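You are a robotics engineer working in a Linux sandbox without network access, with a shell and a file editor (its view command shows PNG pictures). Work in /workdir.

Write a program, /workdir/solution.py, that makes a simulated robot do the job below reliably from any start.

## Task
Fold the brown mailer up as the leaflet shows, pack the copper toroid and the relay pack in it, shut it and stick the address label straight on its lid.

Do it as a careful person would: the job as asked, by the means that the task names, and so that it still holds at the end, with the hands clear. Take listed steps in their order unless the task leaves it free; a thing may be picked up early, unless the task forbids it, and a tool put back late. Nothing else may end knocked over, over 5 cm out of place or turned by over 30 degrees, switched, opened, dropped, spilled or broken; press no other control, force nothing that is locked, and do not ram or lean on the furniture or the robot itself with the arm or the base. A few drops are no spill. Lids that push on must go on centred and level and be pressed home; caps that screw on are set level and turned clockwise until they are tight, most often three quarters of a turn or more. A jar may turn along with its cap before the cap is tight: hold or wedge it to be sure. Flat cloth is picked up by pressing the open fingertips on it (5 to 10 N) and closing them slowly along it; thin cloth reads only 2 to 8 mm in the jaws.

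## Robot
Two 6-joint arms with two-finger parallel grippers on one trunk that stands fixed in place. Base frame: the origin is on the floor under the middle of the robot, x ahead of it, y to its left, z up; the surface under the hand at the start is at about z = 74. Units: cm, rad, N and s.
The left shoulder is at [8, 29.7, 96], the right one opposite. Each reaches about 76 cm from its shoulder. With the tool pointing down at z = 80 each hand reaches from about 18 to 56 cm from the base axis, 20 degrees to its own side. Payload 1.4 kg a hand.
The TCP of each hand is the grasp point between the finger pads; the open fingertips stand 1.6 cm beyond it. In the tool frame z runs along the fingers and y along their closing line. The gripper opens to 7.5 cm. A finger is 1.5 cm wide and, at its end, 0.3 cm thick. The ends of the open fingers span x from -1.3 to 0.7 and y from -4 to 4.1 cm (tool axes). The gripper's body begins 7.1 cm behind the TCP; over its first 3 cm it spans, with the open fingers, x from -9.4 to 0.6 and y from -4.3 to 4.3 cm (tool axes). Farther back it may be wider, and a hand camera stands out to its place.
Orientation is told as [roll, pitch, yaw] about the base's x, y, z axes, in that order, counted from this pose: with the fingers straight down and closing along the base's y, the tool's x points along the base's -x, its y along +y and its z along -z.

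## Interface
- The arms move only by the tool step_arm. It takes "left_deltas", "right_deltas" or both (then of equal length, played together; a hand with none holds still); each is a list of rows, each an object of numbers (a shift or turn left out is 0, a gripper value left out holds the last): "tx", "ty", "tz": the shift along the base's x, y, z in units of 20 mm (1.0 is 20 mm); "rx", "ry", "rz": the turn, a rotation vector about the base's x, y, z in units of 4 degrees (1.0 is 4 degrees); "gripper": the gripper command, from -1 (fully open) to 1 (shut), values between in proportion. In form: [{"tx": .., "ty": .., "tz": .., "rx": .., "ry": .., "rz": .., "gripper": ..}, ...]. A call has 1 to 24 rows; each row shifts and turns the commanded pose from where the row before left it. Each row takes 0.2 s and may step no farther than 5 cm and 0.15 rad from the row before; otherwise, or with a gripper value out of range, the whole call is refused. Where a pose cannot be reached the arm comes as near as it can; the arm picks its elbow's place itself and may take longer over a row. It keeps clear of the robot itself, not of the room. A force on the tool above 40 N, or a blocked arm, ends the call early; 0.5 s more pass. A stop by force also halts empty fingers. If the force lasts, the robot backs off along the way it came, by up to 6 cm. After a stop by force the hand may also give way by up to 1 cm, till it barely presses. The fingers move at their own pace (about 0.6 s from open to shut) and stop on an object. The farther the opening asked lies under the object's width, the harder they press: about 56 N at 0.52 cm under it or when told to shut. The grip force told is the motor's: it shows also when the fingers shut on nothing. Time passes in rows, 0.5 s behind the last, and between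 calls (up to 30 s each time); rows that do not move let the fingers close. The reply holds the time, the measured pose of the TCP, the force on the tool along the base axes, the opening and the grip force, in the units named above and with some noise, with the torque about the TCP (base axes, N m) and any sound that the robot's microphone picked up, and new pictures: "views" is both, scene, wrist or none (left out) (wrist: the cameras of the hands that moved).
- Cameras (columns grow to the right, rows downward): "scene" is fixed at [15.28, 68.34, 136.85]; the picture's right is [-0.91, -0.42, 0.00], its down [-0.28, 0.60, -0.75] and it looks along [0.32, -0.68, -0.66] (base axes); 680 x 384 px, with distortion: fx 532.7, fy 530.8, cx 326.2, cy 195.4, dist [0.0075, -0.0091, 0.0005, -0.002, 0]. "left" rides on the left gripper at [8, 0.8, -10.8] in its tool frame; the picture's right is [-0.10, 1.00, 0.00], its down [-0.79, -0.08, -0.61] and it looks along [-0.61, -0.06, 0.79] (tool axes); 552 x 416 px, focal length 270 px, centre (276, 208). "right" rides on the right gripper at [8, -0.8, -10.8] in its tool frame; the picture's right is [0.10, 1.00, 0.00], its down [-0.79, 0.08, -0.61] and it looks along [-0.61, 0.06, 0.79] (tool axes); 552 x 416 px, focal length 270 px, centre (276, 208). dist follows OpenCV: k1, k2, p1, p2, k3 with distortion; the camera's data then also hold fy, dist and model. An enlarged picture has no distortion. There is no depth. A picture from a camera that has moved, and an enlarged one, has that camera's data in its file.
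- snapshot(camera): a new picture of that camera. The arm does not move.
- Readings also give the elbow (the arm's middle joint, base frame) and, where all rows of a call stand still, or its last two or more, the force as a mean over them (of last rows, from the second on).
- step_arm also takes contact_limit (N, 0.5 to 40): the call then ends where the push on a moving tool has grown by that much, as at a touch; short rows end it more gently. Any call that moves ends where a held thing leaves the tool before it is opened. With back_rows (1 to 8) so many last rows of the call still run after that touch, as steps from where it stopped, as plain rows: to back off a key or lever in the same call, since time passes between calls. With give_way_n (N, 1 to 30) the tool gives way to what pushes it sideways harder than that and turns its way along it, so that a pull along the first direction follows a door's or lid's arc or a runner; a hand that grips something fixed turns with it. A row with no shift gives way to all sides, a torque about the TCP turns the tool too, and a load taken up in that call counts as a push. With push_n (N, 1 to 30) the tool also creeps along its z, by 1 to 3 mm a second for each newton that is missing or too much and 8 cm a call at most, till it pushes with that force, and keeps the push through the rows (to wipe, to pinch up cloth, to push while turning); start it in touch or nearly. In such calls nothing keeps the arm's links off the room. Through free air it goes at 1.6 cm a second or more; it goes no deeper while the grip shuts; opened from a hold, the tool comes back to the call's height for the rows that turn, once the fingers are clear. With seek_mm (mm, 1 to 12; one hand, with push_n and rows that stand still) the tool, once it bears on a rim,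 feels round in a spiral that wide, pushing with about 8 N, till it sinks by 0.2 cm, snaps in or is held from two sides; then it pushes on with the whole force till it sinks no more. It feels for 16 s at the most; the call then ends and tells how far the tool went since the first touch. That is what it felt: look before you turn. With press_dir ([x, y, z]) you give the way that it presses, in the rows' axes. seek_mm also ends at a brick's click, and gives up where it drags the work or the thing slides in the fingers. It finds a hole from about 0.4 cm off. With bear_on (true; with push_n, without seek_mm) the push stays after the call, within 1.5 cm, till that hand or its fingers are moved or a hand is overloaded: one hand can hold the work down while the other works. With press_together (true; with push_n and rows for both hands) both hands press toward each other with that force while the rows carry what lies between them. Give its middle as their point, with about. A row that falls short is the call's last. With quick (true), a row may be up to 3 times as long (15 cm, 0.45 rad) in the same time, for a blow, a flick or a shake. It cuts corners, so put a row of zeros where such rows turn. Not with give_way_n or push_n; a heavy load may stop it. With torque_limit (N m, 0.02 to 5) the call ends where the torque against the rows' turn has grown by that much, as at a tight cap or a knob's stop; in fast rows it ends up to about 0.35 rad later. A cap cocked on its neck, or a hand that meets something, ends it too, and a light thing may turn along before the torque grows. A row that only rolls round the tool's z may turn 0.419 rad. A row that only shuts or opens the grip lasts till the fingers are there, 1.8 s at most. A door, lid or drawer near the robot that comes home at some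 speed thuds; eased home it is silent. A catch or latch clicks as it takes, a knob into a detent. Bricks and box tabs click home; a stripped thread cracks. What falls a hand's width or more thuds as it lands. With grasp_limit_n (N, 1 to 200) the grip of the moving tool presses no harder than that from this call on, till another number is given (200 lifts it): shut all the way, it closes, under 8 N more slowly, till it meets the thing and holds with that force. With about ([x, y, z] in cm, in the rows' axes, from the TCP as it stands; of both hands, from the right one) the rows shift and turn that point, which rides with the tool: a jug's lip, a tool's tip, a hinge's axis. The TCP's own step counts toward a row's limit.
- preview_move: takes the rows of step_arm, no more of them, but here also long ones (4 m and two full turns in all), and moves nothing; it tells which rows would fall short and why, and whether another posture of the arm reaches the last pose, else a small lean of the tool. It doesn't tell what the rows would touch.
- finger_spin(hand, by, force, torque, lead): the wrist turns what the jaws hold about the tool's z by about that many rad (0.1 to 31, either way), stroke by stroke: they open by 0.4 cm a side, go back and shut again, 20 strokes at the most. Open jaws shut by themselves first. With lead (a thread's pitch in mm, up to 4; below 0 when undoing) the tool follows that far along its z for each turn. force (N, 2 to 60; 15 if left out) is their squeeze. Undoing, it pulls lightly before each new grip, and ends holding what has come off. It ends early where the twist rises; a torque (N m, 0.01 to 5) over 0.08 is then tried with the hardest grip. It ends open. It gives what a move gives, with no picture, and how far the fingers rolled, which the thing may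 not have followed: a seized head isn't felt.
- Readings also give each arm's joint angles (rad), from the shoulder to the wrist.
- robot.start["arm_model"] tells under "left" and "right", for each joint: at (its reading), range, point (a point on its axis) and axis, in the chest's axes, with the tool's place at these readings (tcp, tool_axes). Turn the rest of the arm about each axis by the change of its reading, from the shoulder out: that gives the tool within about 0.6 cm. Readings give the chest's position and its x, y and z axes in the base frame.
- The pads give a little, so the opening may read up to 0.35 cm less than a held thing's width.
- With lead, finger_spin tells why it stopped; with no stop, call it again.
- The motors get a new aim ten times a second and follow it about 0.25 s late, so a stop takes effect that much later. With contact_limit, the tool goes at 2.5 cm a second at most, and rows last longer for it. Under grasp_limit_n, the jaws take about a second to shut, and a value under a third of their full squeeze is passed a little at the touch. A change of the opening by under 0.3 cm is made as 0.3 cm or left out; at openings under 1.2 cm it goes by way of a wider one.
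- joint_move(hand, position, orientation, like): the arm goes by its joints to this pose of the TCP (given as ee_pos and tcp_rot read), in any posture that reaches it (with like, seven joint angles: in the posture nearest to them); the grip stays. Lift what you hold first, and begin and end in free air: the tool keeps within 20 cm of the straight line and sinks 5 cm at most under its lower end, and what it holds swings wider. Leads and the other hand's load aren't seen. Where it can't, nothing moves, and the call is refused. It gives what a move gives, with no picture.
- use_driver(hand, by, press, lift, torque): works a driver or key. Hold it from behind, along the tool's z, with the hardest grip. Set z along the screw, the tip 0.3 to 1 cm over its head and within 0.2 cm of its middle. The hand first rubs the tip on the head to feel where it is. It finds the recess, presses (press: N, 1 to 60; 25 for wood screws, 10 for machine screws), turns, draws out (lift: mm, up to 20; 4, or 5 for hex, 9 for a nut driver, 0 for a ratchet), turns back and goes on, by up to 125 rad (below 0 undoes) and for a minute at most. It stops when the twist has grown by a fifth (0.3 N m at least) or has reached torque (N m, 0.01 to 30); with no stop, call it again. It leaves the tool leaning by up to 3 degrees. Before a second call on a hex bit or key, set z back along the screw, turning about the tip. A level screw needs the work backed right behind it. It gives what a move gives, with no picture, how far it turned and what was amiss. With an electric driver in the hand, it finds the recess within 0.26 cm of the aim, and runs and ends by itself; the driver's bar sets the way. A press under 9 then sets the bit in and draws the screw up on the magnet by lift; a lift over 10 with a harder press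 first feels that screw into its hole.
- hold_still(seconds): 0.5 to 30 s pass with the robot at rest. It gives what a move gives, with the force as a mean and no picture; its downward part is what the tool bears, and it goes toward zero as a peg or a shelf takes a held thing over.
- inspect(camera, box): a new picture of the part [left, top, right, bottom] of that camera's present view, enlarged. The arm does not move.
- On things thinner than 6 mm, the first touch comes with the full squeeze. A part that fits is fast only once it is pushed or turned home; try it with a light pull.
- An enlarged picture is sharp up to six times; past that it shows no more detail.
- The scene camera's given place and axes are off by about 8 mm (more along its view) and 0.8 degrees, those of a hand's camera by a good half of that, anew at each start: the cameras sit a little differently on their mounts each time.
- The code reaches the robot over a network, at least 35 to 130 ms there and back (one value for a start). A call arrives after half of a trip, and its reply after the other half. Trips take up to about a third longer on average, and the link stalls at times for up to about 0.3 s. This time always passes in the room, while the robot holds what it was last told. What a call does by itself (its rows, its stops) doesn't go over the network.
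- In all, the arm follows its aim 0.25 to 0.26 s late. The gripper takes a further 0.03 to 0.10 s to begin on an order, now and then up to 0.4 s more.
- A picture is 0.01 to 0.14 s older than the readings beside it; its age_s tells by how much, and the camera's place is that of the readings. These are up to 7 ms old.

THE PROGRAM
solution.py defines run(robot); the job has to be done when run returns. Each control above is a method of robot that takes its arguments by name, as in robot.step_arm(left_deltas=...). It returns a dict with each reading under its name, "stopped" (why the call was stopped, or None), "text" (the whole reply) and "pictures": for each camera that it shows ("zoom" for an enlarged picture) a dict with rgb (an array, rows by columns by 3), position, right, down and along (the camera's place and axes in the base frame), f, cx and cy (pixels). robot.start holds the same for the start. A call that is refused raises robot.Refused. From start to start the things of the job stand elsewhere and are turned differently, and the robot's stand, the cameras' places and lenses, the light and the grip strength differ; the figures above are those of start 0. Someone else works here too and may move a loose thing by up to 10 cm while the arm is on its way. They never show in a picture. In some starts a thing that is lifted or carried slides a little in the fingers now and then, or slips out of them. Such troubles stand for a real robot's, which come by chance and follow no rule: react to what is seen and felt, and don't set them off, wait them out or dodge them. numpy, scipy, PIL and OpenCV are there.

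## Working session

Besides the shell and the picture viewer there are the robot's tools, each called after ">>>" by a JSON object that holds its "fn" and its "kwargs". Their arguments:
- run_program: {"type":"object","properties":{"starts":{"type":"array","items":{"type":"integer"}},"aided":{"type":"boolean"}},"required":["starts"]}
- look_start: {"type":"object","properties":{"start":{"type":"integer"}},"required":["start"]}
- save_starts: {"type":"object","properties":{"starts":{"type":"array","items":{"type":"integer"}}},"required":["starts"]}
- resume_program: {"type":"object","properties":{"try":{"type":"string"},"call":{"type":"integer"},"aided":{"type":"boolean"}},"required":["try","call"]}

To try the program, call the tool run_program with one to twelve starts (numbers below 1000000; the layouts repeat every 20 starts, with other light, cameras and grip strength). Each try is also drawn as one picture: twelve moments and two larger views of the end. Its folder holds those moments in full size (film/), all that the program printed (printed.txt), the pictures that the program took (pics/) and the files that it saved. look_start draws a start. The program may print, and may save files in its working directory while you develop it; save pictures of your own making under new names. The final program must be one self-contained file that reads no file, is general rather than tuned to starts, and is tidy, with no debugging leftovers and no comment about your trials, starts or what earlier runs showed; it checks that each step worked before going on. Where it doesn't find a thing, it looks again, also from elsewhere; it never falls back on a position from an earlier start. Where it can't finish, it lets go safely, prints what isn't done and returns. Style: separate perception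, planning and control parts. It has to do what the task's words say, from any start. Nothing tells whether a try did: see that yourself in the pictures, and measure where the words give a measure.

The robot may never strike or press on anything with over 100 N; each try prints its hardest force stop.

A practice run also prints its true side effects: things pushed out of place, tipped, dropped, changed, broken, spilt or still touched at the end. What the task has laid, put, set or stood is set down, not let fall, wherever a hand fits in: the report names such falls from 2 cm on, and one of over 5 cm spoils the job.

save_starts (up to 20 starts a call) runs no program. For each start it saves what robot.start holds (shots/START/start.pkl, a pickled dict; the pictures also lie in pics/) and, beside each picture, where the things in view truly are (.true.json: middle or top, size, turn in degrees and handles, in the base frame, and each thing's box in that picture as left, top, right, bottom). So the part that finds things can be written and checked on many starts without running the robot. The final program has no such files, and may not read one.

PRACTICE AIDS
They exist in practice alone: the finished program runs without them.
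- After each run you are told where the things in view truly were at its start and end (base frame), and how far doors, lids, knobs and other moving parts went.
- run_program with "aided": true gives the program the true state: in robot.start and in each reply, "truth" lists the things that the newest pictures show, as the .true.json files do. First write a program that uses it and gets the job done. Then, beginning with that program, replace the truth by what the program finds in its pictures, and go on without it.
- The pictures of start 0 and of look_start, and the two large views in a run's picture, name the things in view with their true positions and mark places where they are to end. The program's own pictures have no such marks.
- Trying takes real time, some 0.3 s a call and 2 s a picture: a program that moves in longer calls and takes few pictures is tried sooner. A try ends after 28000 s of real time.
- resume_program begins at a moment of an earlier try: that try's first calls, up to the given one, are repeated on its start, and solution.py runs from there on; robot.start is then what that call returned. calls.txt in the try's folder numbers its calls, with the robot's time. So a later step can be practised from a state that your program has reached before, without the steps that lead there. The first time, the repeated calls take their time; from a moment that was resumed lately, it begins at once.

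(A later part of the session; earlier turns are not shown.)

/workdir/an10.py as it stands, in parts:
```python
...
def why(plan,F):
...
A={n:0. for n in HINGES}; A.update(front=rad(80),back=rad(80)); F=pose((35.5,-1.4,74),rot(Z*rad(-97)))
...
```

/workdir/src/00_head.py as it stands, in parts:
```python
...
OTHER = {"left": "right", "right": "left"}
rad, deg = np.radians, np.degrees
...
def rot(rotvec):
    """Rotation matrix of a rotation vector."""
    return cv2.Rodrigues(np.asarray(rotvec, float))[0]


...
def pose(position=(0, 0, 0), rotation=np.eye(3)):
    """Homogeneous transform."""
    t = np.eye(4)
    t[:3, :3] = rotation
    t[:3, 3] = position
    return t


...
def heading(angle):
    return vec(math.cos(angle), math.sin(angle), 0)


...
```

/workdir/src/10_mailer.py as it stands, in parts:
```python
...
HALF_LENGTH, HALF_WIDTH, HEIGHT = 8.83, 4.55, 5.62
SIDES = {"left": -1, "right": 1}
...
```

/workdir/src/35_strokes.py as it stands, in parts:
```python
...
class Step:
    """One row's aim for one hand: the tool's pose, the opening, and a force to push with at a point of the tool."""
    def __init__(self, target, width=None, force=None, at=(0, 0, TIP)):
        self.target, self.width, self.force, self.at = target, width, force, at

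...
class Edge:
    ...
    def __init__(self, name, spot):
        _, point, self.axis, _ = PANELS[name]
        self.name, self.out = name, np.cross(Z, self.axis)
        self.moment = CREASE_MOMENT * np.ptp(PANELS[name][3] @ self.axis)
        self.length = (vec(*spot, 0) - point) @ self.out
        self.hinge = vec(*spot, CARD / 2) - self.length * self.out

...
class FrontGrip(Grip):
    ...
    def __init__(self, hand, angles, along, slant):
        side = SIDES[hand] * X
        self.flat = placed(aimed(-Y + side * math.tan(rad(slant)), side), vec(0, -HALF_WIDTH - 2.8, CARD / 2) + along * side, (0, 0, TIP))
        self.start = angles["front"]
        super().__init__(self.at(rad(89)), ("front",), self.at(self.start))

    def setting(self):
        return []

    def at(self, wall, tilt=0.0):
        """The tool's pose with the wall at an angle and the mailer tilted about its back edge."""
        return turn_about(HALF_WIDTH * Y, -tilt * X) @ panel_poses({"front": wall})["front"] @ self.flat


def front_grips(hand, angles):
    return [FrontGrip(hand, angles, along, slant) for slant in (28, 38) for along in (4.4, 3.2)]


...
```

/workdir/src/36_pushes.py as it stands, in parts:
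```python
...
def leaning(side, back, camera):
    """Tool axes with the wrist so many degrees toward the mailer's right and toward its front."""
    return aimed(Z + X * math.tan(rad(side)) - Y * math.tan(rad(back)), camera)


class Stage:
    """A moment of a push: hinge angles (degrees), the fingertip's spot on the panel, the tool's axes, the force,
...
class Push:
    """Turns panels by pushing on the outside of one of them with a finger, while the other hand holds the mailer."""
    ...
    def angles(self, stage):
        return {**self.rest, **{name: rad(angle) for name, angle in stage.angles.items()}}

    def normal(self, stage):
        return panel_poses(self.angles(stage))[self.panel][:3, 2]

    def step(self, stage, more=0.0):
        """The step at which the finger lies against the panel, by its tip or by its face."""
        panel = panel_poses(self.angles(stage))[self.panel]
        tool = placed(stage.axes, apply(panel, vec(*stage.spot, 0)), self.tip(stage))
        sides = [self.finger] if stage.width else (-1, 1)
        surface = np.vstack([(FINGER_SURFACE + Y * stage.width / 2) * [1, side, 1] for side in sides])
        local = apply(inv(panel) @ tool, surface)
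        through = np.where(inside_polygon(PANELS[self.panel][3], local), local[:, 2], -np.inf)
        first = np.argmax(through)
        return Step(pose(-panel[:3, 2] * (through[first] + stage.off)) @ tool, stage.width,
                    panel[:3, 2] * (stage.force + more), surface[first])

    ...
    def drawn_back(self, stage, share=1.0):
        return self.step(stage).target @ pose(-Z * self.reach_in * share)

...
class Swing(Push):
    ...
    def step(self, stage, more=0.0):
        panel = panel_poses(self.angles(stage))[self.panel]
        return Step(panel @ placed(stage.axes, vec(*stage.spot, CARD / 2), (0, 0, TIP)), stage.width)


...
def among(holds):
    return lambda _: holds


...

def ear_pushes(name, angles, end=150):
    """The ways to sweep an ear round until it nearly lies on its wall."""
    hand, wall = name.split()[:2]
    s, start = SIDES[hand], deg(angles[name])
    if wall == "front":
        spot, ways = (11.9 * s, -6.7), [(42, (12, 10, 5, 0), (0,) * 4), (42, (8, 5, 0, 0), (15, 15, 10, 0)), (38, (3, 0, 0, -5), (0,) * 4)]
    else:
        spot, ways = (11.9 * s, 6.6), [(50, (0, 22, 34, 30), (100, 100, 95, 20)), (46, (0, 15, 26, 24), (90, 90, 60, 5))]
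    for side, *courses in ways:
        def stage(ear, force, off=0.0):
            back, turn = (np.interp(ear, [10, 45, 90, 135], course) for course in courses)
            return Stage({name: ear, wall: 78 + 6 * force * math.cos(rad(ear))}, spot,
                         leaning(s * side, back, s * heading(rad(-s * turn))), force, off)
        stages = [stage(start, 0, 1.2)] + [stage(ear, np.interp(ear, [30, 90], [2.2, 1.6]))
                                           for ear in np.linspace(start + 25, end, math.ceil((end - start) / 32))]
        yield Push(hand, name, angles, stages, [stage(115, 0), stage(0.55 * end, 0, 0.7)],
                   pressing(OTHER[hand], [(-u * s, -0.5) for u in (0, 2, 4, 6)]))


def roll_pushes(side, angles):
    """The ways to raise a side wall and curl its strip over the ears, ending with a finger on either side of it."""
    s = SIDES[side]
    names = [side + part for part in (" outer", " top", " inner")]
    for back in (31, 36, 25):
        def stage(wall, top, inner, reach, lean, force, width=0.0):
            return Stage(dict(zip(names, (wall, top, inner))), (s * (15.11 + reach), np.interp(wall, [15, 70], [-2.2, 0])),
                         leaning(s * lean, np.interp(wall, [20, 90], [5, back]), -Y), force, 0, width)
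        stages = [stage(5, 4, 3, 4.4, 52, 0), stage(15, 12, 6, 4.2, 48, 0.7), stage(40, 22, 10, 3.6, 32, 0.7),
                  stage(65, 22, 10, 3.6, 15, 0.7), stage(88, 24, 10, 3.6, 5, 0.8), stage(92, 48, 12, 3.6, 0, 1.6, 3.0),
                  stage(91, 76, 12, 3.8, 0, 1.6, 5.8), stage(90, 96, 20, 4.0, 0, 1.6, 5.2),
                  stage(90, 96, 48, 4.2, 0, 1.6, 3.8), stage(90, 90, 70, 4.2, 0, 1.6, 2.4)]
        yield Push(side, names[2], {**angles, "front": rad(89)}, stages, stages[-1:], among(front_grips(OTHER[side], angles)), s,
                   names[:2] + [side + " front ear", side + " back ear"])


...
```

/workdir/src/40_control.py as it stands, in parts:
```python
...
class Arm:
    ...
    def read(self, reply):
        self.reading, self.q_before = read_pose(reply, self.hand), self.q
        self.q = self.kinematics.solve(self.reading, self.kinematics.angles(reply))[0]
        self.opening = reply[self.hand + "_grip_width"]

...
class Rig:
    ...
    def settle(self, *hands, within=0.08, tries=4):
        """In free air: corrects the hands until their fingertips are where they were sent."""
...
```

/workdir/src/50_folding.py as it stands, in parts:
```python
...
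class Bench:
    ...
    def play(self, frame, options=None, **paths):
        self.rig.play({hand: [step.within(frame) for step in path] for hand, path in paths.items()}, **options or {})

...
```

```bash
cd /workdir; cat src/50_folding.py exp/dev.py exp/skills.py exp/e55.py
```

```text
# ---------------------------------------------------------------- control: working on the card


class Bench:
    """Both hands at work on the mailer."""

    def __init__(self, rig):
        self.rig, self.belief, self.room, self.arms = rig, rig.belief, rig.room, rig.arms
        self.holding = {}

    def play(self, frame, options=None, **paths):
        self.rig.play({hand: [step.within(frame) for step in path] for hand, path in paths.items()}, **options or {})

    def nudged(self, shift, turn):
        """Notes that the mailer may have slid by so many cm and degrees."""
        self.belief.loosen("box", [shift, shift, 0, 0, 0, rad(turn)])

    def look(self, *hands):
        for hand in hands:
            self.belief.hand_moved(hand)
        return fit_mailer(self.belief, [self.rig.picture(hand) for hand in hands], (20, 12, 8, 5, 3, 3))

    def choose(self, ways, name):
        frame = self.belief.box
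        card = standing_card(frame, [self.belief.angles], family(name))
        plan = next((way for way in ways if way.fits(self.room, frame, card)), None)
        if plan is None:
            raise Trouble(f"no room to fold the {name}")
        return plan

    def drag(self, goal):
        """Slides the blank to a new place."""
        start, card = self.belief.box, standing_card(np.eye(4), [self.belief.angles])
        plan = next((way for way in drags(start, goal, self.belief.angles) if way.fits(self.room, card)), None)
        if plan is None:
            raise Trouble("no room to slide the mailer")
        at = lambda hand, share: plan.tool(hand, plan.holds[hand], share)
        self.rig.travel(dict.fromkeys(HANDS, 0), **{hand: raised(plan.holds[hand], 1.5) for hand in HANDS})
        ways = {hand: at(hand, 1)[:3, 3] - at(hand, 0)[:3, 3] for hand in HANDS}
        count = math.ceil(max(np.linalg.norm(way) for way in ways.values()) / 0.9)
        pulls = {hand: 3 * way / max(np.linalg.norm(way), 1) - Z * plan.PRESS for hand, way in ways.items()}
        self.rig.play({hand: touch_down(plan.holds[hand], plan.PRESS) + [
            Step(at(hand, (i + 1) / count), force=pulls[hand]) for i in range(count)] for hand in HANDS})
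        lags = lambda: {hand: (apply(at(hand, 1), [0, 0, TIP]) - self.tip(hand, np.eye(4))) * [1, 1, 0] for hand in HANDS}
        pulls = {hand: pulls[hand] + 2 * lag for hand, lag in lags().items()}
        self.rig.play({hand: [Step(at(hand, 1), force=pulls[hand])] * 2 for hand in HANDS})
        lag = np.mean(list(lags().values()), 0)
        self.let_go(*HANDS)
        self.belief.mean[self.belief.part["box"][[0, 1, 5]]] = [*(goal[:2, 3] - lag[:2]), math.atan2(goal[1, 0], goal[0, 0])]
        self.nudged(0.6, 3)
        self.look(*HANDS)

    def carry(self, goal):
        """Slides the mailer to a new place by its front wall."""
        start, angles = self.belief.box, self.belief.angles
        ways = [Carry(hand, grip, start, goal) for hand in HANDS for grip in front_grips(hand, angles)]
        plan = next((way for way in ways if way.fits(self.room, angles)), None)
        if plan is None:
            raise Trouble("no room to slide the mailer")
        hand, grip = plan.hand, plan.grip
        self.take_hold(hand, grip, **{OTHER[hand]: rest_pose(OTHER[hand])})
        start = self.holding[hand][0]
        count = math.ceil(max(np.array(gap(start, goal)) / [1.2, 0.05]))
        self.rig.play({hand: [Step(blend(start, goal, (i + 1) / count) @ grip.first) for i in range(count)]})
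        self.rig.settle(hand, within=0.2, tries=2)
        self.belief.mean[self.belief.part["box"][[0, 1, 5]]] = [*goal[:2, 3], math.atan2(goal[1, 0], goal[0, 0])]
        self.holding[hand] = (goal, Grip(grip.first, (), grip.first))
        self.release(hand)
        self.nudged(0.5, 3)
        self.look(hand)

    def tip(self, hand, frame, own=(0, 0, TIP)):
        """Where a point of the tool is, in the mailer's frame."""
        return apply(inv(frame) @ self.arms[hand].tool, own)

    def stand_on(self, plan, frame, start, at):
        """Touches down gently; returns the press to ask for so that the force read comes to the plan's."""
        gentle = plan.PRESS - 7
        self.play(frame, **{plan.hand: touch_down(start, gentle, at)})
        return float(np.clip(plan.PRESS + gentle - self.rig.reply[plan.hand + "_wrist_force"][2], gentle, plan.PRESS + 2))

    def catch_edge(self, plan, frame):
        """Levels the two fingertips by trial until shutting them catches a flat edge; returns the tool's pose."""
        hand, tilt = plan.hand, rad(-0.7)
        self.rig.go(speed=1, **{hand: frame @ raised(plan.start(0, tilt), 0.7)})
        self.rig.settle(hand, within=0.06)
        press = self.stand_on(plan, frame, plan.start(0, tilt), plan.middle)
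        opened = self.tip(hand, frame)
        for _ in range(8):
            step = lambda width: Step(plan.start(0, tilt), width, -Z * press, plan.middle)
            self.play(frame, dict(grasp_limit_n=13), **{hand: [step(6.0)] * 5})
            drift = (self.tip(hand, frame) - opened) @ plan.edge.out
            print('   tilt %.1f w %.2f f %.1f drift %.2f' % (deg(tilt), self.arms[hand].opening, self.rig.reply[hand + '_finger_force'], drift), self.rig.reply[hand + '_wrist_force'],
                  self.tip(hand, frame, plan.catching)[2].round(2), self.tip(hand, frame, plan.standing)[2].round(2))
            if self.arms[hand].opening > 6.55:
                break
            tilt += rad(0.6 if drift > 0 else -0.9)
            self.play(frame, **{hand: [step(OPEN)] * 2})
        return plan.start(0, tilt), press

    def pinch(self, plan):
        """Raises a panel's edge with one hand."""
        hand, name, other = plan.hand, plan.edge.name, OTHER[plan.hand]
        self.rig.travel({hand: OPEN}, **{hand: self.belief.box @ raised(plan.start(0), 3.5), other: rest_pose(other)})
        self.look(hand)
        frame, angle = self.belief.box, max(slope(self.belief.angles, name), 0)
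        rolls = np.linspace(0, plan.roll, math.ceil(plan.roll / rad(2.5)) + 1)
        if angle < rad(4):
            start, press = self.catch_edge(plan, frame)
            path = plan.rolling(start, rolls[1:], press + 2)
        else:
            start = plan.start(angle, rad(0.7))
            self.rig.go(speed=1, **{hand: frame @ raised(start, 0.7)})
            press = self.stand_on(plan, frame, start, plan.standing)
            path = plan.rolling(start, [0, 0, 0], press) + plan.rolling(start, rolls, press + 2)
        self.play(frame, dict(grasp_limit_n=13), **{hand: path})
        self.note("rolled", plan, frame)
        self.open_pinch(hand, frame, path[-1])
        self.belief.expect(name, deg(self.belief.angles[name]) + 8, 8)
        self.look(hand)

    def fold_over(self, plan, end, dwell=0):
        """Pushes a raised panel over to an angle, so that its crease takes a set."""
        hand, holder, edge, frame = plan.hand, OTHER[plan.hand], plan.edge, self.belief.box
        start = self.belief.angles[edge.name]
        depth = min(plan.DEPTH, edge.length * math.sin(start) - 0.4)
        self.rig.travel(dict.fromkeys(HANDS, 0), **{hand: frame @ plan.tool(start, -1.5, 1.0), holder: frame @ plan.hold.approach})
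        path = [Step(plan.tool(start, depth * k, beyond)) for k, beyond in ((0, 0.9), (1, 0.9), (1, 0.7), (1, 0.4), (1, 0.1))]
        path += [Step(plan.tool(start, depth), force=-edge.out * push) for push in (1.5, 3)]
        self.play(frame, **{hand: path, holder: plan.hold.taking()})
        self.holding[holder] = (frame, plan.hold)
        angles = np.r_[np.arange(deg(start) + 5, 55, 5), np.arange(max(60, deg(start) + 5), end, 9), end]
        extra = 0.0
        for part in np.split(angles, np.searchsorted(angles, [65, 100, 130])):
            path = [Step(plan.tool(rad(a), depth), force=edge.direction(rad(a + 90)) * edge.moment / (edge.length - depth)
                         - edge.out * (np.interp(a, [30, 70], [3, 0]) + extra * math.sin(rad(a))) - Z * np.interp(a, [140, 175], [0, 5]))
                    for a in part]
            if path:
                self.play(frame, **{hand: path})
                lag = self.tip(hand, frame, plan.corner) - apply(path[-1].target, plan.corner)
                extra += 1.5 * (lag @ edge.out) * (part[-1] > 80)
                print('   at', part[-1], 'lag', lag @ edge.out, lag[2], {AB(AL(n)): v for n, v in peek(self.rig, edge.hinge, 12).items() if abs(v) > 1.5})
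        if dwell:
            self.rig.robot.hold_still(seconds=dwell)
        self.note("folded", plan, frame)
        path = [Step(plan.tool(rad(a), depth)) for a in np.arange(end - 14, 75, -14)]
        self.play(frame, **{hand: path + [Step(pose(edge.out * 0.5 * k + Z * 0.9 * k) @ path[-1].target) for k in (1, 2, 3)]})
        self.nudged(0.2, 1)
        self.belief.expect(edge.name, 0.56 * end, 7)

    def take_hold(self, holder, hold, widths=None, **goals):
        """Brings the holding hand to its hold, unless it is there already; the other hand goes to its goal."""
        widths = dict(widths or {})
        there = holder in self.holding and gap(self.holding[holder][1].tool, hold.tool)[0] < 0.1
        self.release(*goals, *[] if there else [holder])
        if not there:
            widths[holder], goals[holder] = hold.width, self.belief.box @ hold.approach
        if goals:
            self.rig.travel(widths, **goals)
        if not there:
            self.look(*goals)
            self.play(self.belief.box, **{holder: hold.taking()})
            self.holding[holder] = (self.belief.box, hold)

    def release(self, *hands):
        """Takes these hands off the mailer, if they hold it."""
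        held = {hand: self.holding.pop(hand) for hand in hands if hand in self.holding}
        if held:
            self.rig.play({hand: [step.within(frame) for step in hold.leaving()] for hand, (frame, hold) in held.items()})

    def reach_in(self, plan):
        first = plan.stages[0]
        self.play(self.belief.box, **{plan.hand: [Step(plan.drawn_back(first, share)) for share in (0.75, 0.5, 0.3, 0.15, 0, 0)]})

    def push(self, plan, dwell=0):
        first = plan.stages[0]
        self.take_hold(OTHER[plan.hand], plan.hold, {plan.hand: first.width}, **{plan.hand: self.belief.box @ plan.drawn_back(first)})
        self.reach_in(plan)
        self.sweep(plan)
        self.come_back(plan, dwell)

    def swing(self, plan, dwell):
        """Creases a panel by gripping it and turning it about its hinge."""
        hand, (first, gripped) = plan.hand, plan.stages[:2]
        self.take_hold(OTHER[hand], plan.hold, {hand: first.width}, **{hand: self.belief.box @ plan.drawn_back(first)})
        self.reach_in(plan)
        self.play(self.belief.box, **{hand: [plan.step(gripped)] * 4})
        print("openings", [arm.opening for arm in self.arms.values()])
        self.note("gripped", plan, None)
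        self.sweep(plan, 1, feedback=False)
        self.come_back(plan, dwell)
        self.release(OTHER[hand])
        self.nudged(0.5, 2)

    def roll(self, side):
        """Raises a side wall, rolls its strip over the ears and presses the tab home."""
        plan, holder, s = self.choose(roll_pushes(side, self.belief.angles), side + " outer"), OTHER[side], SIDES[side]
        axes, grip = plan.stages[0].axes, plan.hold
        under = lambda out, height=0.0: placed(axes, vec(s * (19.2 + out), -2.2, 0.95 + height), tip_corner(axes, -Z))
        self.take_hold(holder, grip, {side: 0}, **{side: self.belief.box @ under(3.5, 2)})
        frame = self.belief.box
        self.play(frame, **{holder: [Step(grip.at(grip.start, rad(tilt))) for tilt in (3, 7, 11, 15, 18, 18)],
                            side: [Step(under(3.5, height)) for height in (1.5, 1, 0.6, 0.3, 0.1, 0)]})
        self.rig.settle(side, within=0.15, tries=2)
        self.play(frame, **{side: [Step(under(out)) for out in (2.6, 1.7, 0.8, 0)]})
        self.note("under", plan, frame)
        lowering = [Step(grip.at(grip.start + (rad(89) - grip.start) * k, rad(18) * (1 - k))) for k in (0.2, 0.4, 0.6, 0.8, 1)]
        self.play(frame, **{holder: lowering + [Step(grip.tool, force=grip.force)],
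                            side: [plan.step(stage) for stage in plan.between(*plan.stages[:2], 0.7)]})
        self.sweep(plan, 1, feedback=False)
        self.seat_tab(side, frame, plan.stages[-1].axes)
        self.release(holder)
        self.nudged(0.4, 1.5)
        for name in (" outer", " top", " inner", " front ear", " back ear"):
            self.belief.expect(side + name, 89.5, 1)
        self.belief.expect("front", 88, 3)

    def seat_tab(self, side, frame, axes):
        """Squeezes a rolled wall and strokes it downward until its tab clicks."""
        astride, clicks = lambda z: placed(axes, vec(SIDES[side] * 8.4, 0, z), (0, 0, TIP)), self.rig.clicks
        self.play(frame, **{side: [Step(astride(1.6), 1.7)] * 2 + [Step(astride(1.9), 0)] * 4})
        for squeeze in (6, 7.5, 5):
            self.play(frame, dict(grasp_limit_n=squeeze), **{side: [Step(astride(1.9), 0)] * 6})
            print("light", self.arms[side].opening, self.rig.reply[side + "_finger_force"], self.tip(side, frame))
            self.play(frame, **{side: [Step(astride(z), 0, -Z * squeeze * k) for z, k in ((1.6, 0.3), (1.3, 0.6), (1, 0.9), (0.7, 1.2), (0.7, 1.2))]})
            print("stroked", self.arms[side].opening, self.rig.reply[side + "_finger_force"], self.tip(side, frame), self.rig.clicks - clicks, self.rig.reply[side + "_wrist_force"])
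            self.play(frame, dict(grasp_limit_n=200), **{side: [Step(astride(1.2), 0)] + [Step(astride(1.2), 1.6)] * 3})
            if self.rig.clicks > clicks:
                break
            self.play(frame, **{side: [Step(astride(1.9), 1.6)] * 2 + [Step(astride(1.9), 0)] * 4})
        self.play(frame, **{side: [Step(astride(1.4) @ pose(-Z * back), 3) for back in (0, 1, 3, 5, 7)]})
        if self.rig.clicks == clicks:
            raise Trouble(f"the {side} wall's tab did not click")

    def get_under_lid(self, pinch, push):
        """One hand lifts the flat back wall a little by its ear, and the other slips a finger under the tuck."""
        self.rig.travel({pinch.hand: OPEN, push.hand: 0}, **{pinch.hand: self.belief.box @ raised(pinch.start(0), 3.5),
                                                             push.hand: self.belief.box @ push.drawn_back(push.stages[0])})
        self.look(*HANDS)
        frame = self.belief.box
        start, press = self.catch_edge(pinch, frame)
        path = pinch.rolling(start, rad([0, 2, 4, 6, 8]), press + 2)
        self.play(frame, dict(grasp_limit_n=13), **{pinch.hand: path})
        self.reach_in(push)
        held = self.arms[pinch.hand].opening > 6.3
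        self.note("under", push, frame)
        self.open_pinch(pinch.hand, frame, path[-1])
        return held

    def open_pinch(self, hand, frame, last):
        self.play(frame, dict(grasp_limit_n=200), **{hand: [Step(last.target, OPEN, last.force * k, last.at) for k in (1, 1, 0.5, 0)]
                                                     + [Step(raised(last.target, z)) for z in (0.5, 1.5, 3)]})
        self.nudged(0.4, 2)

    def sweep(self, plan, first=0, feedback=True):
        """Carries out a push from one of its stages on; the holding hand stays down."""
        hand, frame = plan.hand, self.belief.box
        more = 0.0
        for a, b in zip(plan.stages[first:], plan.stages[first + 1:]):
            stages = plan.between(a, b)
            for _ in range(3):
                path = [plan.step(stage, more) for stage in stages]
                self.play(frame, **{hand: path})
                lag = apply(path[-1].target, plan.tip(b)) - self.tip(hand, frame, plan.tip(b))
                more, stages = np.clip(more + 1.2 * feedback * lag @ plan.normal(b), -1, 5), [b]
                if abs(lag @ plan.normal(b)) < 0.45 or not feedback:
                    break
            print('   at', [round(a) for a in b.angles.values()], 'lag', lag, 'more %.1f' % more, {AB(AL(n)): round(v) for n, v in peek(self.rig, (0, 3, 6), 16).items() if AL(n) in list(b.angles) + ['back', 'lid']})

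    def come_back(self, plan, dwell):
        """Lets the crease take its set, and follows the panel back."""
        hand, frame = plan.hand, self.belief.box
        if dwell:
            self.rig.robot.hold_still(seconds=dwell)
        self.note("pushed", plan, frame)
        stages = plan.stages[-1:] + plan.returns
        self.play(frame, **{hand: [plan.step(stage) for a, b in zip(stages, stages[1:]) for stage in plan.between(a, b, 2.0)]
                                  + [Step(plan.drawn_back(stages[-1], share)) for share in (0, 0.2, 0.5, 1)]})
        self.nudged(0.2, 1)
        for name, angle in stages[-1].angles.items():
            if abs(rad(angle) - self.belief.angles[name]) > rad(3):
                self.belief.expect(name, angle, 8)

    def let_go(self, *hands, height=3):
        goals = {hand: self.arms[hand].goal for hand in hands}
        self.rig.play({hand: [Step(goal, force=-Z * press) for press in (5, 0)] + [Step(raised(goal, z)) for z in (0.5, 1.5, height)]
                       for hand, goal in goals.items()})

    def crease(self, name, end, dwell=0):
        for _ in range(5):
            if self.belief.angles[name] > rad(16):
                break
            self.pinch(self.choose(pinches(name), name))
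        else:
            raise Trouble(f"the {name} did not come up")
        plan = self.choose(folds(name), name)
        self.fold_over(plan, end, dwell)
        self.release(OTHER[plan.hand])
        self.look(*HANDS)

    def note(self, *_):
        pass
import pickle,time,os
np.set_printoptions(precision=2,suppress=True,linewidth=200)
def down(p,yaw=0,pitch=0,roll=0):
    return pose(p,rot(Z*rad(yaw))@rot(Y*rad(pitch))@rot(X*rad(roll))@TOOL_DOWN)
class Spy:
    """counts calls, keeps the newest truth"""
    def __init__(s,robot,n=0): s.r=robot; s.n=n; s.start=robot.start; s.Refused=robot.Refused; s.truth={}; s.eat(robot.start)
    def eat(s,r):
        s.fresh={t['name'].replace('brown mailer ',''):t for t in (r.get('truth') or [])}; s.truth.update(s.fresh)
    def __getattr__(s,name):
        def f(**k):
            s.n+=1; r=getattr(s.r,name)(**k); s.eat(r)
            if 'left_ee_pos' in r and name!='snapshot':
                open('log.txt','a').write('%d %.1f %s '%(s.n,r['time'],''.join(h[0]+str(len(k[h+'_deltas'])) for h in HANDS if h+'_deltas' in k) or name)+' | '.join('%s w%.2f f%s'%(r[h+'_ee_pos'],r[h+'_grip_width'],r[h+'_wrist_force']) for h in HANDS)+'\n')
            for l in r['text'].split('\n'):
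                if name not in('inspect','snapshot') and l.strip() and not l.startswith(('time','left_','right_','chest','truth','picture','stops so far','left joints','right joints')): print('   [%d] %s'%(s.n,l[:260]))
            return r
        return f
def state_of(rig):
    return dict(n=rig.robot.n,mean=rig.belief.mean,cov=rig.belief.cov,start=rig.first,arms={h:{k:v for k,v in a.__dict__.items() if k not in('belief','kinematics')} for h,a in rig.arms.items()},extra=getattr(rig,'extra',{}))
def checkpoint(rig,name):
    pickle.dump(state_of(rig),open(name+'.pkl','wb')); print('CHECKPOINT',name,'call',rig.robot.n)
def make_rig(robot,path=None):
    if path is None:
        rig=Rig(Spy(robot)); rig.first={k:v for k,v in robot.start.items()}; return rig
    st=pickle.load(open('/workdir/runs/'+path+'.pkl','rb')); spy=Spy(robot,st['n']); spy.start=st['start']
    rig=Rig(spy); rig.first=st['start']; rig.belief.mean=st['mean']; rig.belief.cov=st['cov']; rig.extra=st['extra']
    for h,a in rig.arms.items(): a.__dict__.update(st['arms'][h])
    return rig
def overlay(rig,p,name):
    im=cv2.cvtColor(p.rgb,cv2.COLOR_RGB2BGR).copy(); poses=OUTLINE.placed(rig.belief)[0]
    for t,(_,_,_,c) in zip(poses,PANELS.values()):
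        cv2.polylines(im,[(p.project(apply(t,c))*16).astype('i4')],True,(0,255,0),1,cv2.LINE_AA,4)
    cv2.imwrite(name+'.png',im)
def true_box(rig):
    m=rig.robot.truth['brown mailer']; return pose(m['centre'][:2]+[74],rot(Z*rad(m['yaw'])))
SHOT=[0]
def shot(rig,tag='',at=(0,3,3),r=17,hands=()):
    if 'sc' not in rig.__dict__: rig.sc=rig.wrap_picture(rig.first['pictures']['scene'],'scene')
    c=apply(rig.belief.box,at); u=rig.sc.project(c); w=r*rig.sc.f/np.linalg.norm(c-rig.sc.pose[:3,3]); S=rig.sc.size
    p=rig.picture('scene',[max(0,u[0]-w*1.4),max(0,u[1]-w*.8),min(S[0],u[0]+w*1.4),min(S[1],u[1]+w*.8)])
    SHOT[0]+=1; cv2.imwrite('s%02d_%s.png'%(SHOT[0],tag),p.rgb[...,::-1]); fr=dict(rig.robot.fresh)
    for h in hands:
        q=rig.picture(h); cv2.imwrite('s%02d_%s_%s.png'%(SHOT[0],tag,h),q.rgb[...,::-1]); fr.update(rig.robot.fresh)
    m=fr.get('brown mailer',{}); ab=lambda n:''.join(w[0] for w in n.split()) if n not in('lid',) else n
    print(SHOT[0],tag,m.get('centre'),m.get('yaw'),m.get('tilt'),' '.join('%s=%d'%(ab(n),t['now']) for n,t in sorted(fr.items()) if 'now' in t and abs(t['now'])>.6))
    return p
def terr(rig,h):
    a=rig.arms[h]; return np.r_[a.tool[:3,3]-a.goal[:3,3],deg(rotvec(a.tool[:3,:3]@a.goal[:3,:3].T))]
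def calibrate_dev(rig):
    m=rig.robot.truth['brown mailer']; c=np.array(m['centre']); rig.belief.set_flat(c,rad(m['yaw']),.1)
    rig.go(left=down([32,40,96]),right=down([32,-40,96]))
    for h,s in SIDES.items():
        arm=rig.arms[h]; rig.go(**{h:down([36,-s*30,92])})
        p=rig.picture(h,[166,135,386,235]); mt=find_fingertips(p,arm.nominal_mount); print(h,'mount shift',(mt@inv(arm.nominal_mount))[:3,3]); arm.mount=mt
        for d,yaw,pitch,roll in [([5,-10,14],0,0,0),([3,-4,10],50,-25,0),([0,0,10],-20,-25,20),([0,-4,9],30,0,-25),([3,-9,8],80,-10,0),([3,0,8],0,-20,0)]:
            rig.go(**{h:down(c+[d[0],s*d[1],d[2]],s*yaw,pitch,s*roll)},rest=2); rig.belief.hand_moved(h)
            e=terr(rig,h); p=rig.picture(h); t0=arm.tool; n=fit_mailer(rig.belief,[p]); print(h,n,'track',e,'innov',arm.tool[:3,3]-t0[:3,3],deg(gap(arm.tool,t0)[1]).round(2))
        overlay(rig,p,'cal_'+h); rig.go(**{h:down([32,-s*35,94])})
    p=rig.picture('scene'); print('scene',fit_mailer(rig.belief,[p],(10,6,4,3,3))); overlay(rig,p,'cal_scene'); print(rig.belief.mean[rig.belief.part['box']])

def tp(rig,p,yaw=0,pitch=0,roll=0,at=(0,0,TIP),M=None):
    """tool pose with its point `at` on box-frame point p; yaw 0 = camera toward the front wall; pitch<0: points toward -x_tool side; """
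    M=rig.belief.box if M is None else M
    R=M[:3,:3]@rot(Z*rad(90))@down(0,yaw,pitch,roll)[:3,:3]
    return pose(apply(M,p)-R@np.array(at,float),R)
def tipin(rig,h,at=(0,0,TIP),M=None):
    return apply(inv(rig.belief.box if M is None else M)@rig.arms[h].tool,at)

def peek(rig,at=(0,0,2),r=12):
    """true angles only"""
    if 'sc' not in rig.__dict__: rig.sc=rig.wrap_picture(rig.first['pictures']['scene'],'scene')
    c=apply(rig.belief.box,at); u=rig.sc.project(c); w=r*rig.sc.f/np.linalg.norm(c-rig.sc.pose[:3,3]); S=rig.sc.size
    rig.robot.inspect(camera='scene',box=[int(v) for v in (max(0,u[0]-w*1.4),max(0,u[1]-w*.8),min(S[0],u[0]+w*1.4),min(S[1],u[1]+w*.8))])
    return {n:t['now'] for n,t in rig.robot.fresh.items() if 'now' in t}
AL=lambda n:n.replace(' wall top',' top').replace(' lid wing',' wing').replace(' wall','').replace(' flap','')
AB=lambda n:''.join(w[0] for w in n.replace('wing','g').split()) if ' ' in n else n
class Dev(Bench):
    cheat=True
    def look(s,*hands,tag='look'):
        rig=s.rig; pics=[]; fr={}
        for h in hands:
            rig.belief.hand_moved(h); pics.append(rig.picture(h)); fr.update(rig.robot.fresh)
        SHOT[0]+=1
        pickle.dump(dict(pics=[{k:v for k,v in p.__dict__.items() if k not in('smooth','warmth')} for p in pics],mean=rig.belief.mean,cov=rig.belief.cov,truth=fr),open('k%02d_%s.pkl'%(SHOT[0],tag),'wb'))
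        T={AL(n):t['now'] for n,t in fr.items() if 'now' in t}
        if s.cheat:
            m=fr.get('brown mailer'); i=rig.belief.part['box']; b=rig.belief.mean[i]
            if m and (np.linalg.norm(b[:2]-m['centre'][:2])>.6 or abs(wrap(b[5]-rad(m['yaw'])))>rad(3)):
                print('   CHEAT box',b[:2],deg(b[5]).round(1)); rig.belief.mean[i[[0,1,5]]]=[*m['centre'][:2],rad(m['yaw'])]
            for n,v in T.items():
                if n in HINGES and abs(v-deg(rig.belief.angles[n]))>1: rig.belief.expect(n,v,1)
        n=fit_mailer(rig.belief,pics,(20,12,8,5,3,3))
        for p in pics: overlay(rig,p,'s%02d_%s_%s'%(SHOT[0],tag,p.source))
        m=fr.get('brown mailer',{}); b=rig.belief.mean[rig.belief.part['box']]; A=rig.belief.angles
        print(SHOT[0],tag,'n',n,'box %.2f %.2f %.1f'%(b[0],b[1],deg(b[5])),'true',m.get('centre'),m.get('yaw'),m.get('tilt'),' '.join('%s=%d/%d'%(AB(n),v,deg(A.get(n,9))) for n,v in sorted(T.items()) if abs(v)>.6 or abs(A.get(n,9))>.02),'t',rig.reply['time'])
        return n
    def truth(s,tag='',at=(0,3,3),r=17,hands=()):
        rig=s.rig; shot(rig,tag,at,r,hands); T={AL(n):t['now'] for n,t in rig.robot.fresh.items() if 'now' in t}
        for n,v in T.items():
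            if n in HINGES and abs(v-deg(rig.belief.angles[n]))>1: rig.belief.expect(n,v,1)
        return T
    def note(s,tag,plan,frame):
        if not hasattr(plan,'edge'): return s.truth(tag)
        T={AL(n):v for n,v in peek(s.rig,plan.edge.hinge,7).items()}
        print('  ',tag,plan.edge.name,plan.hand,'true',T.get(plan.edge.name),'w',s.arms[plan.hand].opening,'roll',deg(getattr(plan,'roll',0)).round(),'up',-plan.axes[:,2], 'hold',None if getattr(plan,'hold',None) is None else apply(plan.hold.tool,[0,0,TIP]))
def moved(b,x,y,yaw): b.drag(pose((x,y,74),rot(Z*rad(yaw))))
def raise_(b,name):
    for _ in range(5):
        if b.belief.angles[name]>rad(16): return
        b.pinch(b.choose(pinches(name),name))
def run(robot):
    rig=make_rig(robot,'090_start14/back'); b=Dev(rig); A=lambda:rig.belief.angles
    b.holding=rig.extra.get('holding') or {'left':(rig.belief.box,Press(np.eye(3),vec(0,0,0)))}
    h=[h for h in HANDS if b.tip(h,rig.belief.box)[2]<1][0]; print(h)
    b.holding={}; b.let_go(h)
    for n in ('right back ear','right front ear','left back ear','left front ear'):
        plan=b.choose(ear_pushes(n,A()),n); print(n,apply(plan.hold.tool,[0,0,TIP]),-plan.hold.tool[:3,2],plan.hold.tool[:3,0])
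        b.push(plan,2); b.truth(n.replace(' ','_'))
    plan=b.choose(back_wall_pushes(A(),deg(A()['back']),97),'back'); plan.returns[0].angles['back']=84
    b.push(plan,10); b.release(*HANDS); b.look(*HANDS); b.truth('upright'); checkpoint(rig,'upright')
    for side in ('right','left'):
        b.roll(side); b.look(*HANDS); b.truth(side); checkpoint(rig,side+'_rolled')
```

```bash
cd /workdir; cat an10.py an22.py an7.py last.sh; cat exp/e54.py
```

```text
from an7 import *
def why(plan,F):
    s=plan; frame=F
    stages = s.stages[:1] + [a.toward(b, share) for a, b in zip(s.stages, s.stages[1:]) for share in (0.5, 1)]
    stroke=[s.step(x) for x in stages]+[Step(s.drawn_back(x),x.width) for x in (s.stages[0],s.returns[-1])]
    P=room.postures(s.hand,[frame@x.target for x in stroke],[x.width for x in stroke])
    print(s.hand,'margin',deg(P.margin).min().round(),'lee %.1f'%room.leeway(s.hand,P).min(),'cmd %.1f'%room.body_leeway(s.hand,room.commanded(s.hand,[x.within(F) for x in stroke])).min(),end=' ')
    g=[]
    for st_,x in zip(stages,stroke):
        p=room.postures(s.hand,F@x.target,x.width); best=(9,)
        for n in PANEL_NAMES:
            c=apply(F,mailer_points(s.angles(st_),[n])); c=c[c[:,2]>74.6]
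            if len(c):
                d=cKDTree(c).query(p.centres)[0]-p.radii
                if n in s.touched: d[:FINGER_BALLS]=9
                best=min(best,(round(d.min(),1),n,int(d.argmin())))
        g.append(best)
    k=np.argmin([b[0] for b in g]); print([float(b[0]) for b in g],g[k][1:],'fits',plan.fits(room,F,None))
A={n:0. for n in HINGES}; A.update(front=rad(80),back=rad(80)); F=pose((35.5,-1.4,74),rot(Z*rad(-97)))
if __name__=='__main__':
    print(FINGER_BALLS,len(HAND_BALLS))
    for p in ear_pushes('right back ear',A): why(p,F)
def whyhold(s,frame):
    stages = s.stages[:1] + [a.toward(b, share) for a, b in zip(s.stages, s.stages[1:]) for share in (0.5, 1)]
    stroke=[s.step(x) for x in stages]+[Step(s.drawn_back(x),x.width) for x in (s.stages[0],s.returns[-1])]
    states=[s.angles(x) for x in stages]; hand=OTHER[s.hand]
    worker = room.commanded(s.hand, [step.within(frame) for step in stroke])
    for h in s.holds(frame)[:6]:
        p=room.postures(hand, frame @ np.array([h.tool, h.approach]), h.width); best=(9,)
        for n in PANEL_NAMES:
            if n in h.touched: continue
            c=apply(frame,np.vstack([mailer_points(a,[n]) for a in states])); c=c[c[:,2]>74.6]
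            if len(c):
                d=(cKDTree(c).query(p.centres)[0]-p.radii).min(0); best=min(best,(round(float(d.min()),1),n,int(d.argmin())))
        print('     hold q',deg(p.q[0]).round(),'lee',room.leeway(hand,p).round(1),best,'arm %.1f'%clearance(p.centres[:,None],worker.centres,worker.radii).min())
from an10 import *
import itertools
name=sys.argv[1]; hand,wall=name.split()[:2]; s=SIDES[hand]
A.update(front=rad(84),back=rad(84))
frames=[pose((x,y,74),rot(Z*rad(yaw))) for x,y,yaw in ((35,0,-90),(39,0,-90),(37,2,-96),(37,-2,-84))]
opts=list(itertools.product(range(20,66,5),range(-15,51,5),range(0,141,10)))
AX=[leaning(s*a,b,s*heading(rad(-s*t))) for a,b,t in opts]
P=Push(hand,name,A,[],[],None)
tab={}
for ear in (0,22,45,67,90,112,135,156):
    v=(1 if wall=='back' else -1)*(4.55+np.interp(ear,[0,156],[2.3,1.8]))
    steps=[P.step(Stage({name:ear,wall:92},(11.5*s,v),ax,1.8)) for ax in AX]
    T=np.array([x.target for x in steps]); tipc=np.array([TIP-x.at[2] for x in steps])
    sc=np.full(len(opts),9.)
    ang={**A,name:rad(ear),wall:rad(92)}
    others=mailer_points(ang,[n for n in PANEL_NAMES if n!=name]); others=others[others[:,2]>.6]
    for F in frames:
        p=room.postures(hand,F@T); sc=np.minimum(sc,room.leeway(hand,p,apply(F,others)))
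    sc[tipc>.3]-=.8
    tab[ear]=sc; k=np.argsort(-sc)[:4]; print(ear,[(opts[i],round(sc[i],1)) for i in k])
R=Rotation.from_matrix(np.array(AX)).as_quat(); D=deg(2*np.arccos(np.clip(np.abs(R@R.T),0,1)))
for floor in (1.6,1.3,1.0,.7):
    cost=None; back=[]
    for ear,sc in tab.items():
        c=np.where(sc>=floor,-2*np.minimum(sc,2),1e4)
        if cost is not None:
            M=cost[:,None]+D**2/100; j=M.argmin(0); back.append(j); c=c+M.min(0)
        cost=c
    i=cost.argmin(); path=[i]
    for j in back[::-1]: path.append(j[path[-1]])
    print(floor,round(cost.min()),[(opts[i],float(round(tab[e][i],1))) for e,i in zip(tab,path[::-1])])
import pickle,glob,time,sys
for f in sorted(glob.glob('src/*.py')): exec(open(f).read())
np.set_printoptions(precision=1,suppress=True,linewidth=200)
st=pickle.load(open('shots/14/start.pkl','rb')); room=Room({h:Kinematics(st,h) for h in HANDS},Belief())
def test(opts,up,yaws=(-130,-110,-90),xs=range(26,42,3),ys=range(-16,17,4)):
    pts=mailer_points({n:rad(90) for n in up}); pts=pts[pts[:,2]>.5]
    for x in xs:
        row=''
        for yaw in yaws:
          for y in ys:
            F=pose((x,y,74),rot(Z*rad(yaw))); ch='.'
            for k,c in enumerate(opts):
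                if c.fits(room,F,apply(F,pts)): ch=str(k); break
            row+='%3s'%ch
          row+='  |'
        print(x,row)
if __name__=='__main__':
  up=[]
  for n in ('tuck','right wing','left wing','front'):
    print(n,'pinch'); test(pinches(n),up); print(n,'fold'); test(folds(n),up); up.append(n)
d=$(ls -d runs/* | tail -1); echo $d; cut -c1-${1:-260} $d/printed.txt
def run(robot):
    rig=make_rig(robot,'058_start14/front'); b=Dev(rig); A=lambda:rig.belief.angles
    b.carry(pose((37.5,0,74),rot(Z*rad(-90))))
    push=b.choose(back_wall_pushes(A(),7,85),'back'); pinch=b.choose([p for p in pinches('back') if p.hand!=push.hand],'back')
    print(b.get_under_lid(pinch,push)); b.take_hold(pinch.hand,push.hold); b.sweep(push); b.come_back(push,0); b.truth('one')
    b.push(b.choose(back_wall_pushes(A(),deg(A()['back']),132),'back'),0); b.truth('two')
    b.push(b.choose(wall_creases(A()),'back'),20); b.truth('three'); checkpoint(rig,'back')
    for n in ('right back ear','right front ear','left back ear','left front ear'):
        b.push(b.choose(ear_pushes(n,A()),n),2); b.truth(n.replace(' ','_'))
    plan=b.choose(back_wall_pushes(A(),deg(A()['back']),97),'back'); plan.returns[0].angles['back']=84
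    b.push(plan,10); b.release(*HANDS); b.look(*HANDS); b.truth('upright'); checkpoint(rig,'upright')
    for side in ('right','left'):
        b.roll(side); b.look(*HANDS); b.truth(side); checkpoint(rig,side+'_rolled')
```

```bash
cd /workdir; python3 - <<'E'
import re
p='src/36_pushes.py'; t=open(p).read()
a=t.index('def ear_pushes'); b=t.index('def roll_pushes')
t=t[:a]+'''def ear_pushes(name, angles, end=156):
    """The ways to sweep an ear round until it nearly lies on its wall."""
    hand, wall = name.split()[:2]
    s, start = SIDES[hand], deg(angles[name])
    if wall == "front":
        courses = [[(45, 8, 0), (45, 5, 0), (45, 0, 0), (45, -15, 0)], [(45, 5, 135)] * 4]
    else:
        courses = [[(58, 25, 50), (58, 30, 50), (45, 35, 30), (45, 30, 10)], [(55, 45, 100)] * 3 + [(55, 50, 100)]]
    for course in courses:
        def stage(ear, force, off=0.0):
            side, back, turn = (np.interp(ear, [30, 67, 100, 150], values) for values in zip(*course))
            height = HALF_WIDTH + np.interp(ear, [0, 156], [2.4, 1.9])
            return Stage({name: ear, wall: 89 if wall == "front" else 91}, (11.5 * s, -height if wall == "front" else height),
                         leaning(s * side, back, s * heading(rad(-s * turn))), force, off)
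        stages = [stage(start, 0, 1.6)] + [stage(ear, np.interp(ear, [30, 90], [2.2, 1.6]))
                                           for ear in np.linspace(start + 25, end, math.ceil((end - start) / 32))]
        yield Push(hand, name, {**angles, "front": rad(89)}, stages, [stage(120, 0), stage(88, 0, 0.7)],
                   among(front_grips(OTHER[hand], angles)))


'''+t[b:]
t=t.replace('''    def step(self, stage, more=0.0):
        """The step at''','''    def step(self, stage, more=np.zeros(3)):
        """The step at''').replace("panel[:3, 2] * (stage.force + more), surface[first])","panel[:3, 2] * stage.force + more, surface[first])")
t=t.replace("def step(self, stage, more=0.0):","def step(self, stage, more=None):")
open(p,'w').write(t)
p='src/35_strokes.py'; t=open(p).read()
t=t.replace('''        super().__init__(self.at(rad(89)), ("front",), self.at(self.start))

    def setting(self):
        return []
''','''        super().__init__(self.at(rad(89)), ("front",), self.at(self.start))
''')
open(p,'w').write(t)
p='src/50_folding.py'; t=open(p).read()
t=t.replace("        more = 0.0\n        for a, b in zip(plan.stages[first:]","        more = np.zeros(3)\n        for a, b in zip(plan.stages[first:]")
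t=t.replace('''                more, stages = np.clip(more + 1.2 * feedback * lag @ plan.normal(b), -1, 5), [b]
                if abs(lag @ plan.normal(b)) < 0.45 or not feedback:''','''                more, stages = more + 1.2 * feedback * lag, [b]
                more *= min(1.0, 5 / (np.linalg.norm(more) + 1e-9))
                if (abs(lag @ plan.normal(b)) < 0.45 and np.linalg.norm(lag) < 0.8) or not feedback:''')
t=t.replace("'more %.1f' % more","'more', more")
t=t.replace('''        self.play(self.belief.box, **{plan.hand: [Step(plan.drawn_back(first, share)) for share in (0.75, 0.5, 0.3, 0.15, 0, 0)]})
''','''        self.rig.settle(plan.hand, within=0.25, tries=2)
        self.play(self.belief.box, **{plan.hand: [Step(plan.drawn_back(first, share)) for share in (0.75, 0.5, 0.3, 0.15, 0, 0)]})
''')
open(p,'w').write(t)
E
cat > an21.py <<'E'
from an10 import *
A.update(front=rad(80),back=rad(83))
for x,y,yaw in ((37.5,-1,-95),(35,0,-90),(40,0,-88)):
    F=pose((x,y,74),rot(Z*rad(yaw))); B=dict(A); print(x,y,yaw)
    for n in ('right back ear','right front ear','left back ear','left front ear'):
        for p in ear_pushes(n,B): why(p,F)
        B[n]=rad(85)
E
python3 an21.py
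```

```text
37.5 -1 -95
right margin 22.0 lee 1.6 cmd 4.3 [3.6, 3.1, 2.8, 2.2, 1.6, 0.1, 0.5, 1.4, 2.1, 1.7, 1.0] ('right wing', 47) fits False
right margin 16.0 lee 2.7 cmd 2.8 [3.5, 3.1, 2.8, 2.9, 2.8, 2.6, 2.5, 2.1, 1.8, 1.3, 0.8] ('back', 4) fits True
right margin 19.0 lee 3.7 cmd 3.8 [3.1, 2.7, 2.5, 2.4, 2.3, 2.3, 1.8, 1.8, 1.7, 1.6, 1.2] ('front', 25) fits True
right margin 27.0 lee 2.7 cmd 3.0 [3.8, 3.2, 2.7, 2.6, 2.5, 2.0, 1.5, 1.0, 0.7, 0.8, 0.7] ('right back ear', 28) fits True
left margin 32.0 lee 1.6 cmd 6.3 [3.6, 3.1, 2.8, 2.2, 1.6, 0.1, 0.5, 1.4, 2.1, 1.7, 1.0] ('left wing', 23) fits False
left margin 28.0 lee 2.7 cmd 5.2 [3.5, 3.1, 2.8, 2.9, 2.8, 2.6, 2.5, 2.1, 1.8, 1.3, 0.8] ('back', 28) fits True
left margin 31.0 lee 3.7 cmd 6.1 [3.1, 2.7, 2.5, 2.4, 2.3, 2.3, 1.8, 1.7, 1.7, 1.6, 1.2] ('front', 1) fits True
left margin 42.0 lee 2.7 cmd 5.6 [3.8, 3.2, 2.7, 2.6, 2.5, 2.0, 1.5, 1.0, 0.7, 0.8, 0.7] ('left back ear', 4) fits True
35 0 -90
right margin 21.0 lee 1.6 cmd 4.3 [3.6, 3.1, 2.8, 2.2, 1.6, 0.1, 0.5, 1.4, 2.1, 1.7, 1.0] ('right wing', 47) fits False
right margin 16.0 lee 1.9 cmd 1.9 [3.5, 3.1, 2.8, 2.9, 2.8, 2.6, 2.5, 2.1, 1.8, 1.3, 0.8] ('back', 4) fits True
right margin 19.0 lee 3.7 cmd 3.8 [3.1, 2.7, 2.5, 2.4, 2.3, 2.3, 1.8, 1.8, 1.7, 1.6, 1.2] ('front', 25) fits True
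right margin 28.0 lee 2.1 cmd 2.1 [3.8, 3.2, 2.7, 2.6, 2.5, 2.0, 1.5, 1.0, 0.7, 0.8, 0.7] ('right back ear', 28) fits True
left margin 21.0 lee 1.6 cmd 4.3 [3.6, 3.1, 2.8, 2.2, 1.6, 0.1, 0.5, 1.4, 2.1, 1.7, 1.0] ('left wing', 23) fits False
left margin 16.0 lee 1.9 cmd 1.9 [3.5, 3.1, 2.8, 2.9, 2.8, 2.6, 2.5, 2.1, 1.8, 1.3, 0.8] ('back', 28) fits True
left margin 19.0 lee 3.7 cmd 3.8 [3.1, 2.7, 2.5, 2.4, 2.3, 2.3, 1.8, 1.7, 1.7, 1.6, 1.2] ('front', 1) fits True
left margin 28.0 lee 2.1 cmd 2.1 [3.8, 3.2, 2.7, 2.6, 2.5, 2.0, 1.5, 1.0, 0.7, 0.8, 0.7] ('left back ear', 4) fits True
40 0 -88
right margin 32.0 lee 1.6 cmd 6.4 [3.6, 3.1, 2.8, 2.2, 1.6, 0.1, 0.5, 1.4, 2.1, 1.7, 1.0] ('right wing', 47) fits False
right margin 29.0 lee 2.7 cmd 5.6 [3.5, 3.1, 2.8, 2.9, 2.8, 2.6, 2.5, 2.1, 1.8, 1.3, 0.8] ('back', 4) fits True
right margin 33.0 lee 3.7 cmd 6.6 [3.1, 2.7, 2.5, 2.4, 2.3, 2.3, 1.8, 1.8, 1.7, 1.6, 1.2] ('front', 25) fits True
right margin 43.0 lee 2.7 cmd 7.1 [3.8, 3.2, 2.7, 2.6, 2.5, 2.0, 1.5, 1.0, 0.7, 0.8, 0.7] ('right back ear', 28) fits True
left margin 31.0 lee 1.6 cmd 6.2 [3.6, 3.1, 2.8, 2.2, 1.6, 0.1, 0.5, 1.4, 2.1, 1.7, 1.0] ('left wing', 23) fits False
left margin 25.0 lee 2.7 cmd 4.7 [3.5, 3.1, 2.8, 2.9, 2.8, 2.6, 2.5, 2.1, 1.8, 1.3, 0.8] ('back', 28) fits True
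left margin 29.0 lee 3.7 cmd 5.7 [3.1, 2.7, 2.5, 2.4, 2.3, 2.3, 1.8, 1.7, 1.7, 1.6, 1.2] ('front', 1) fits True
left margin 38.0 lee 2.7 cmd 6.0 [3.8, 3.2, 2.7, 2.6, 2.5, 2.0, 1.5, 1.0, 0.7, 0.8, 0.7] ('left back ear', 4) fits True
```

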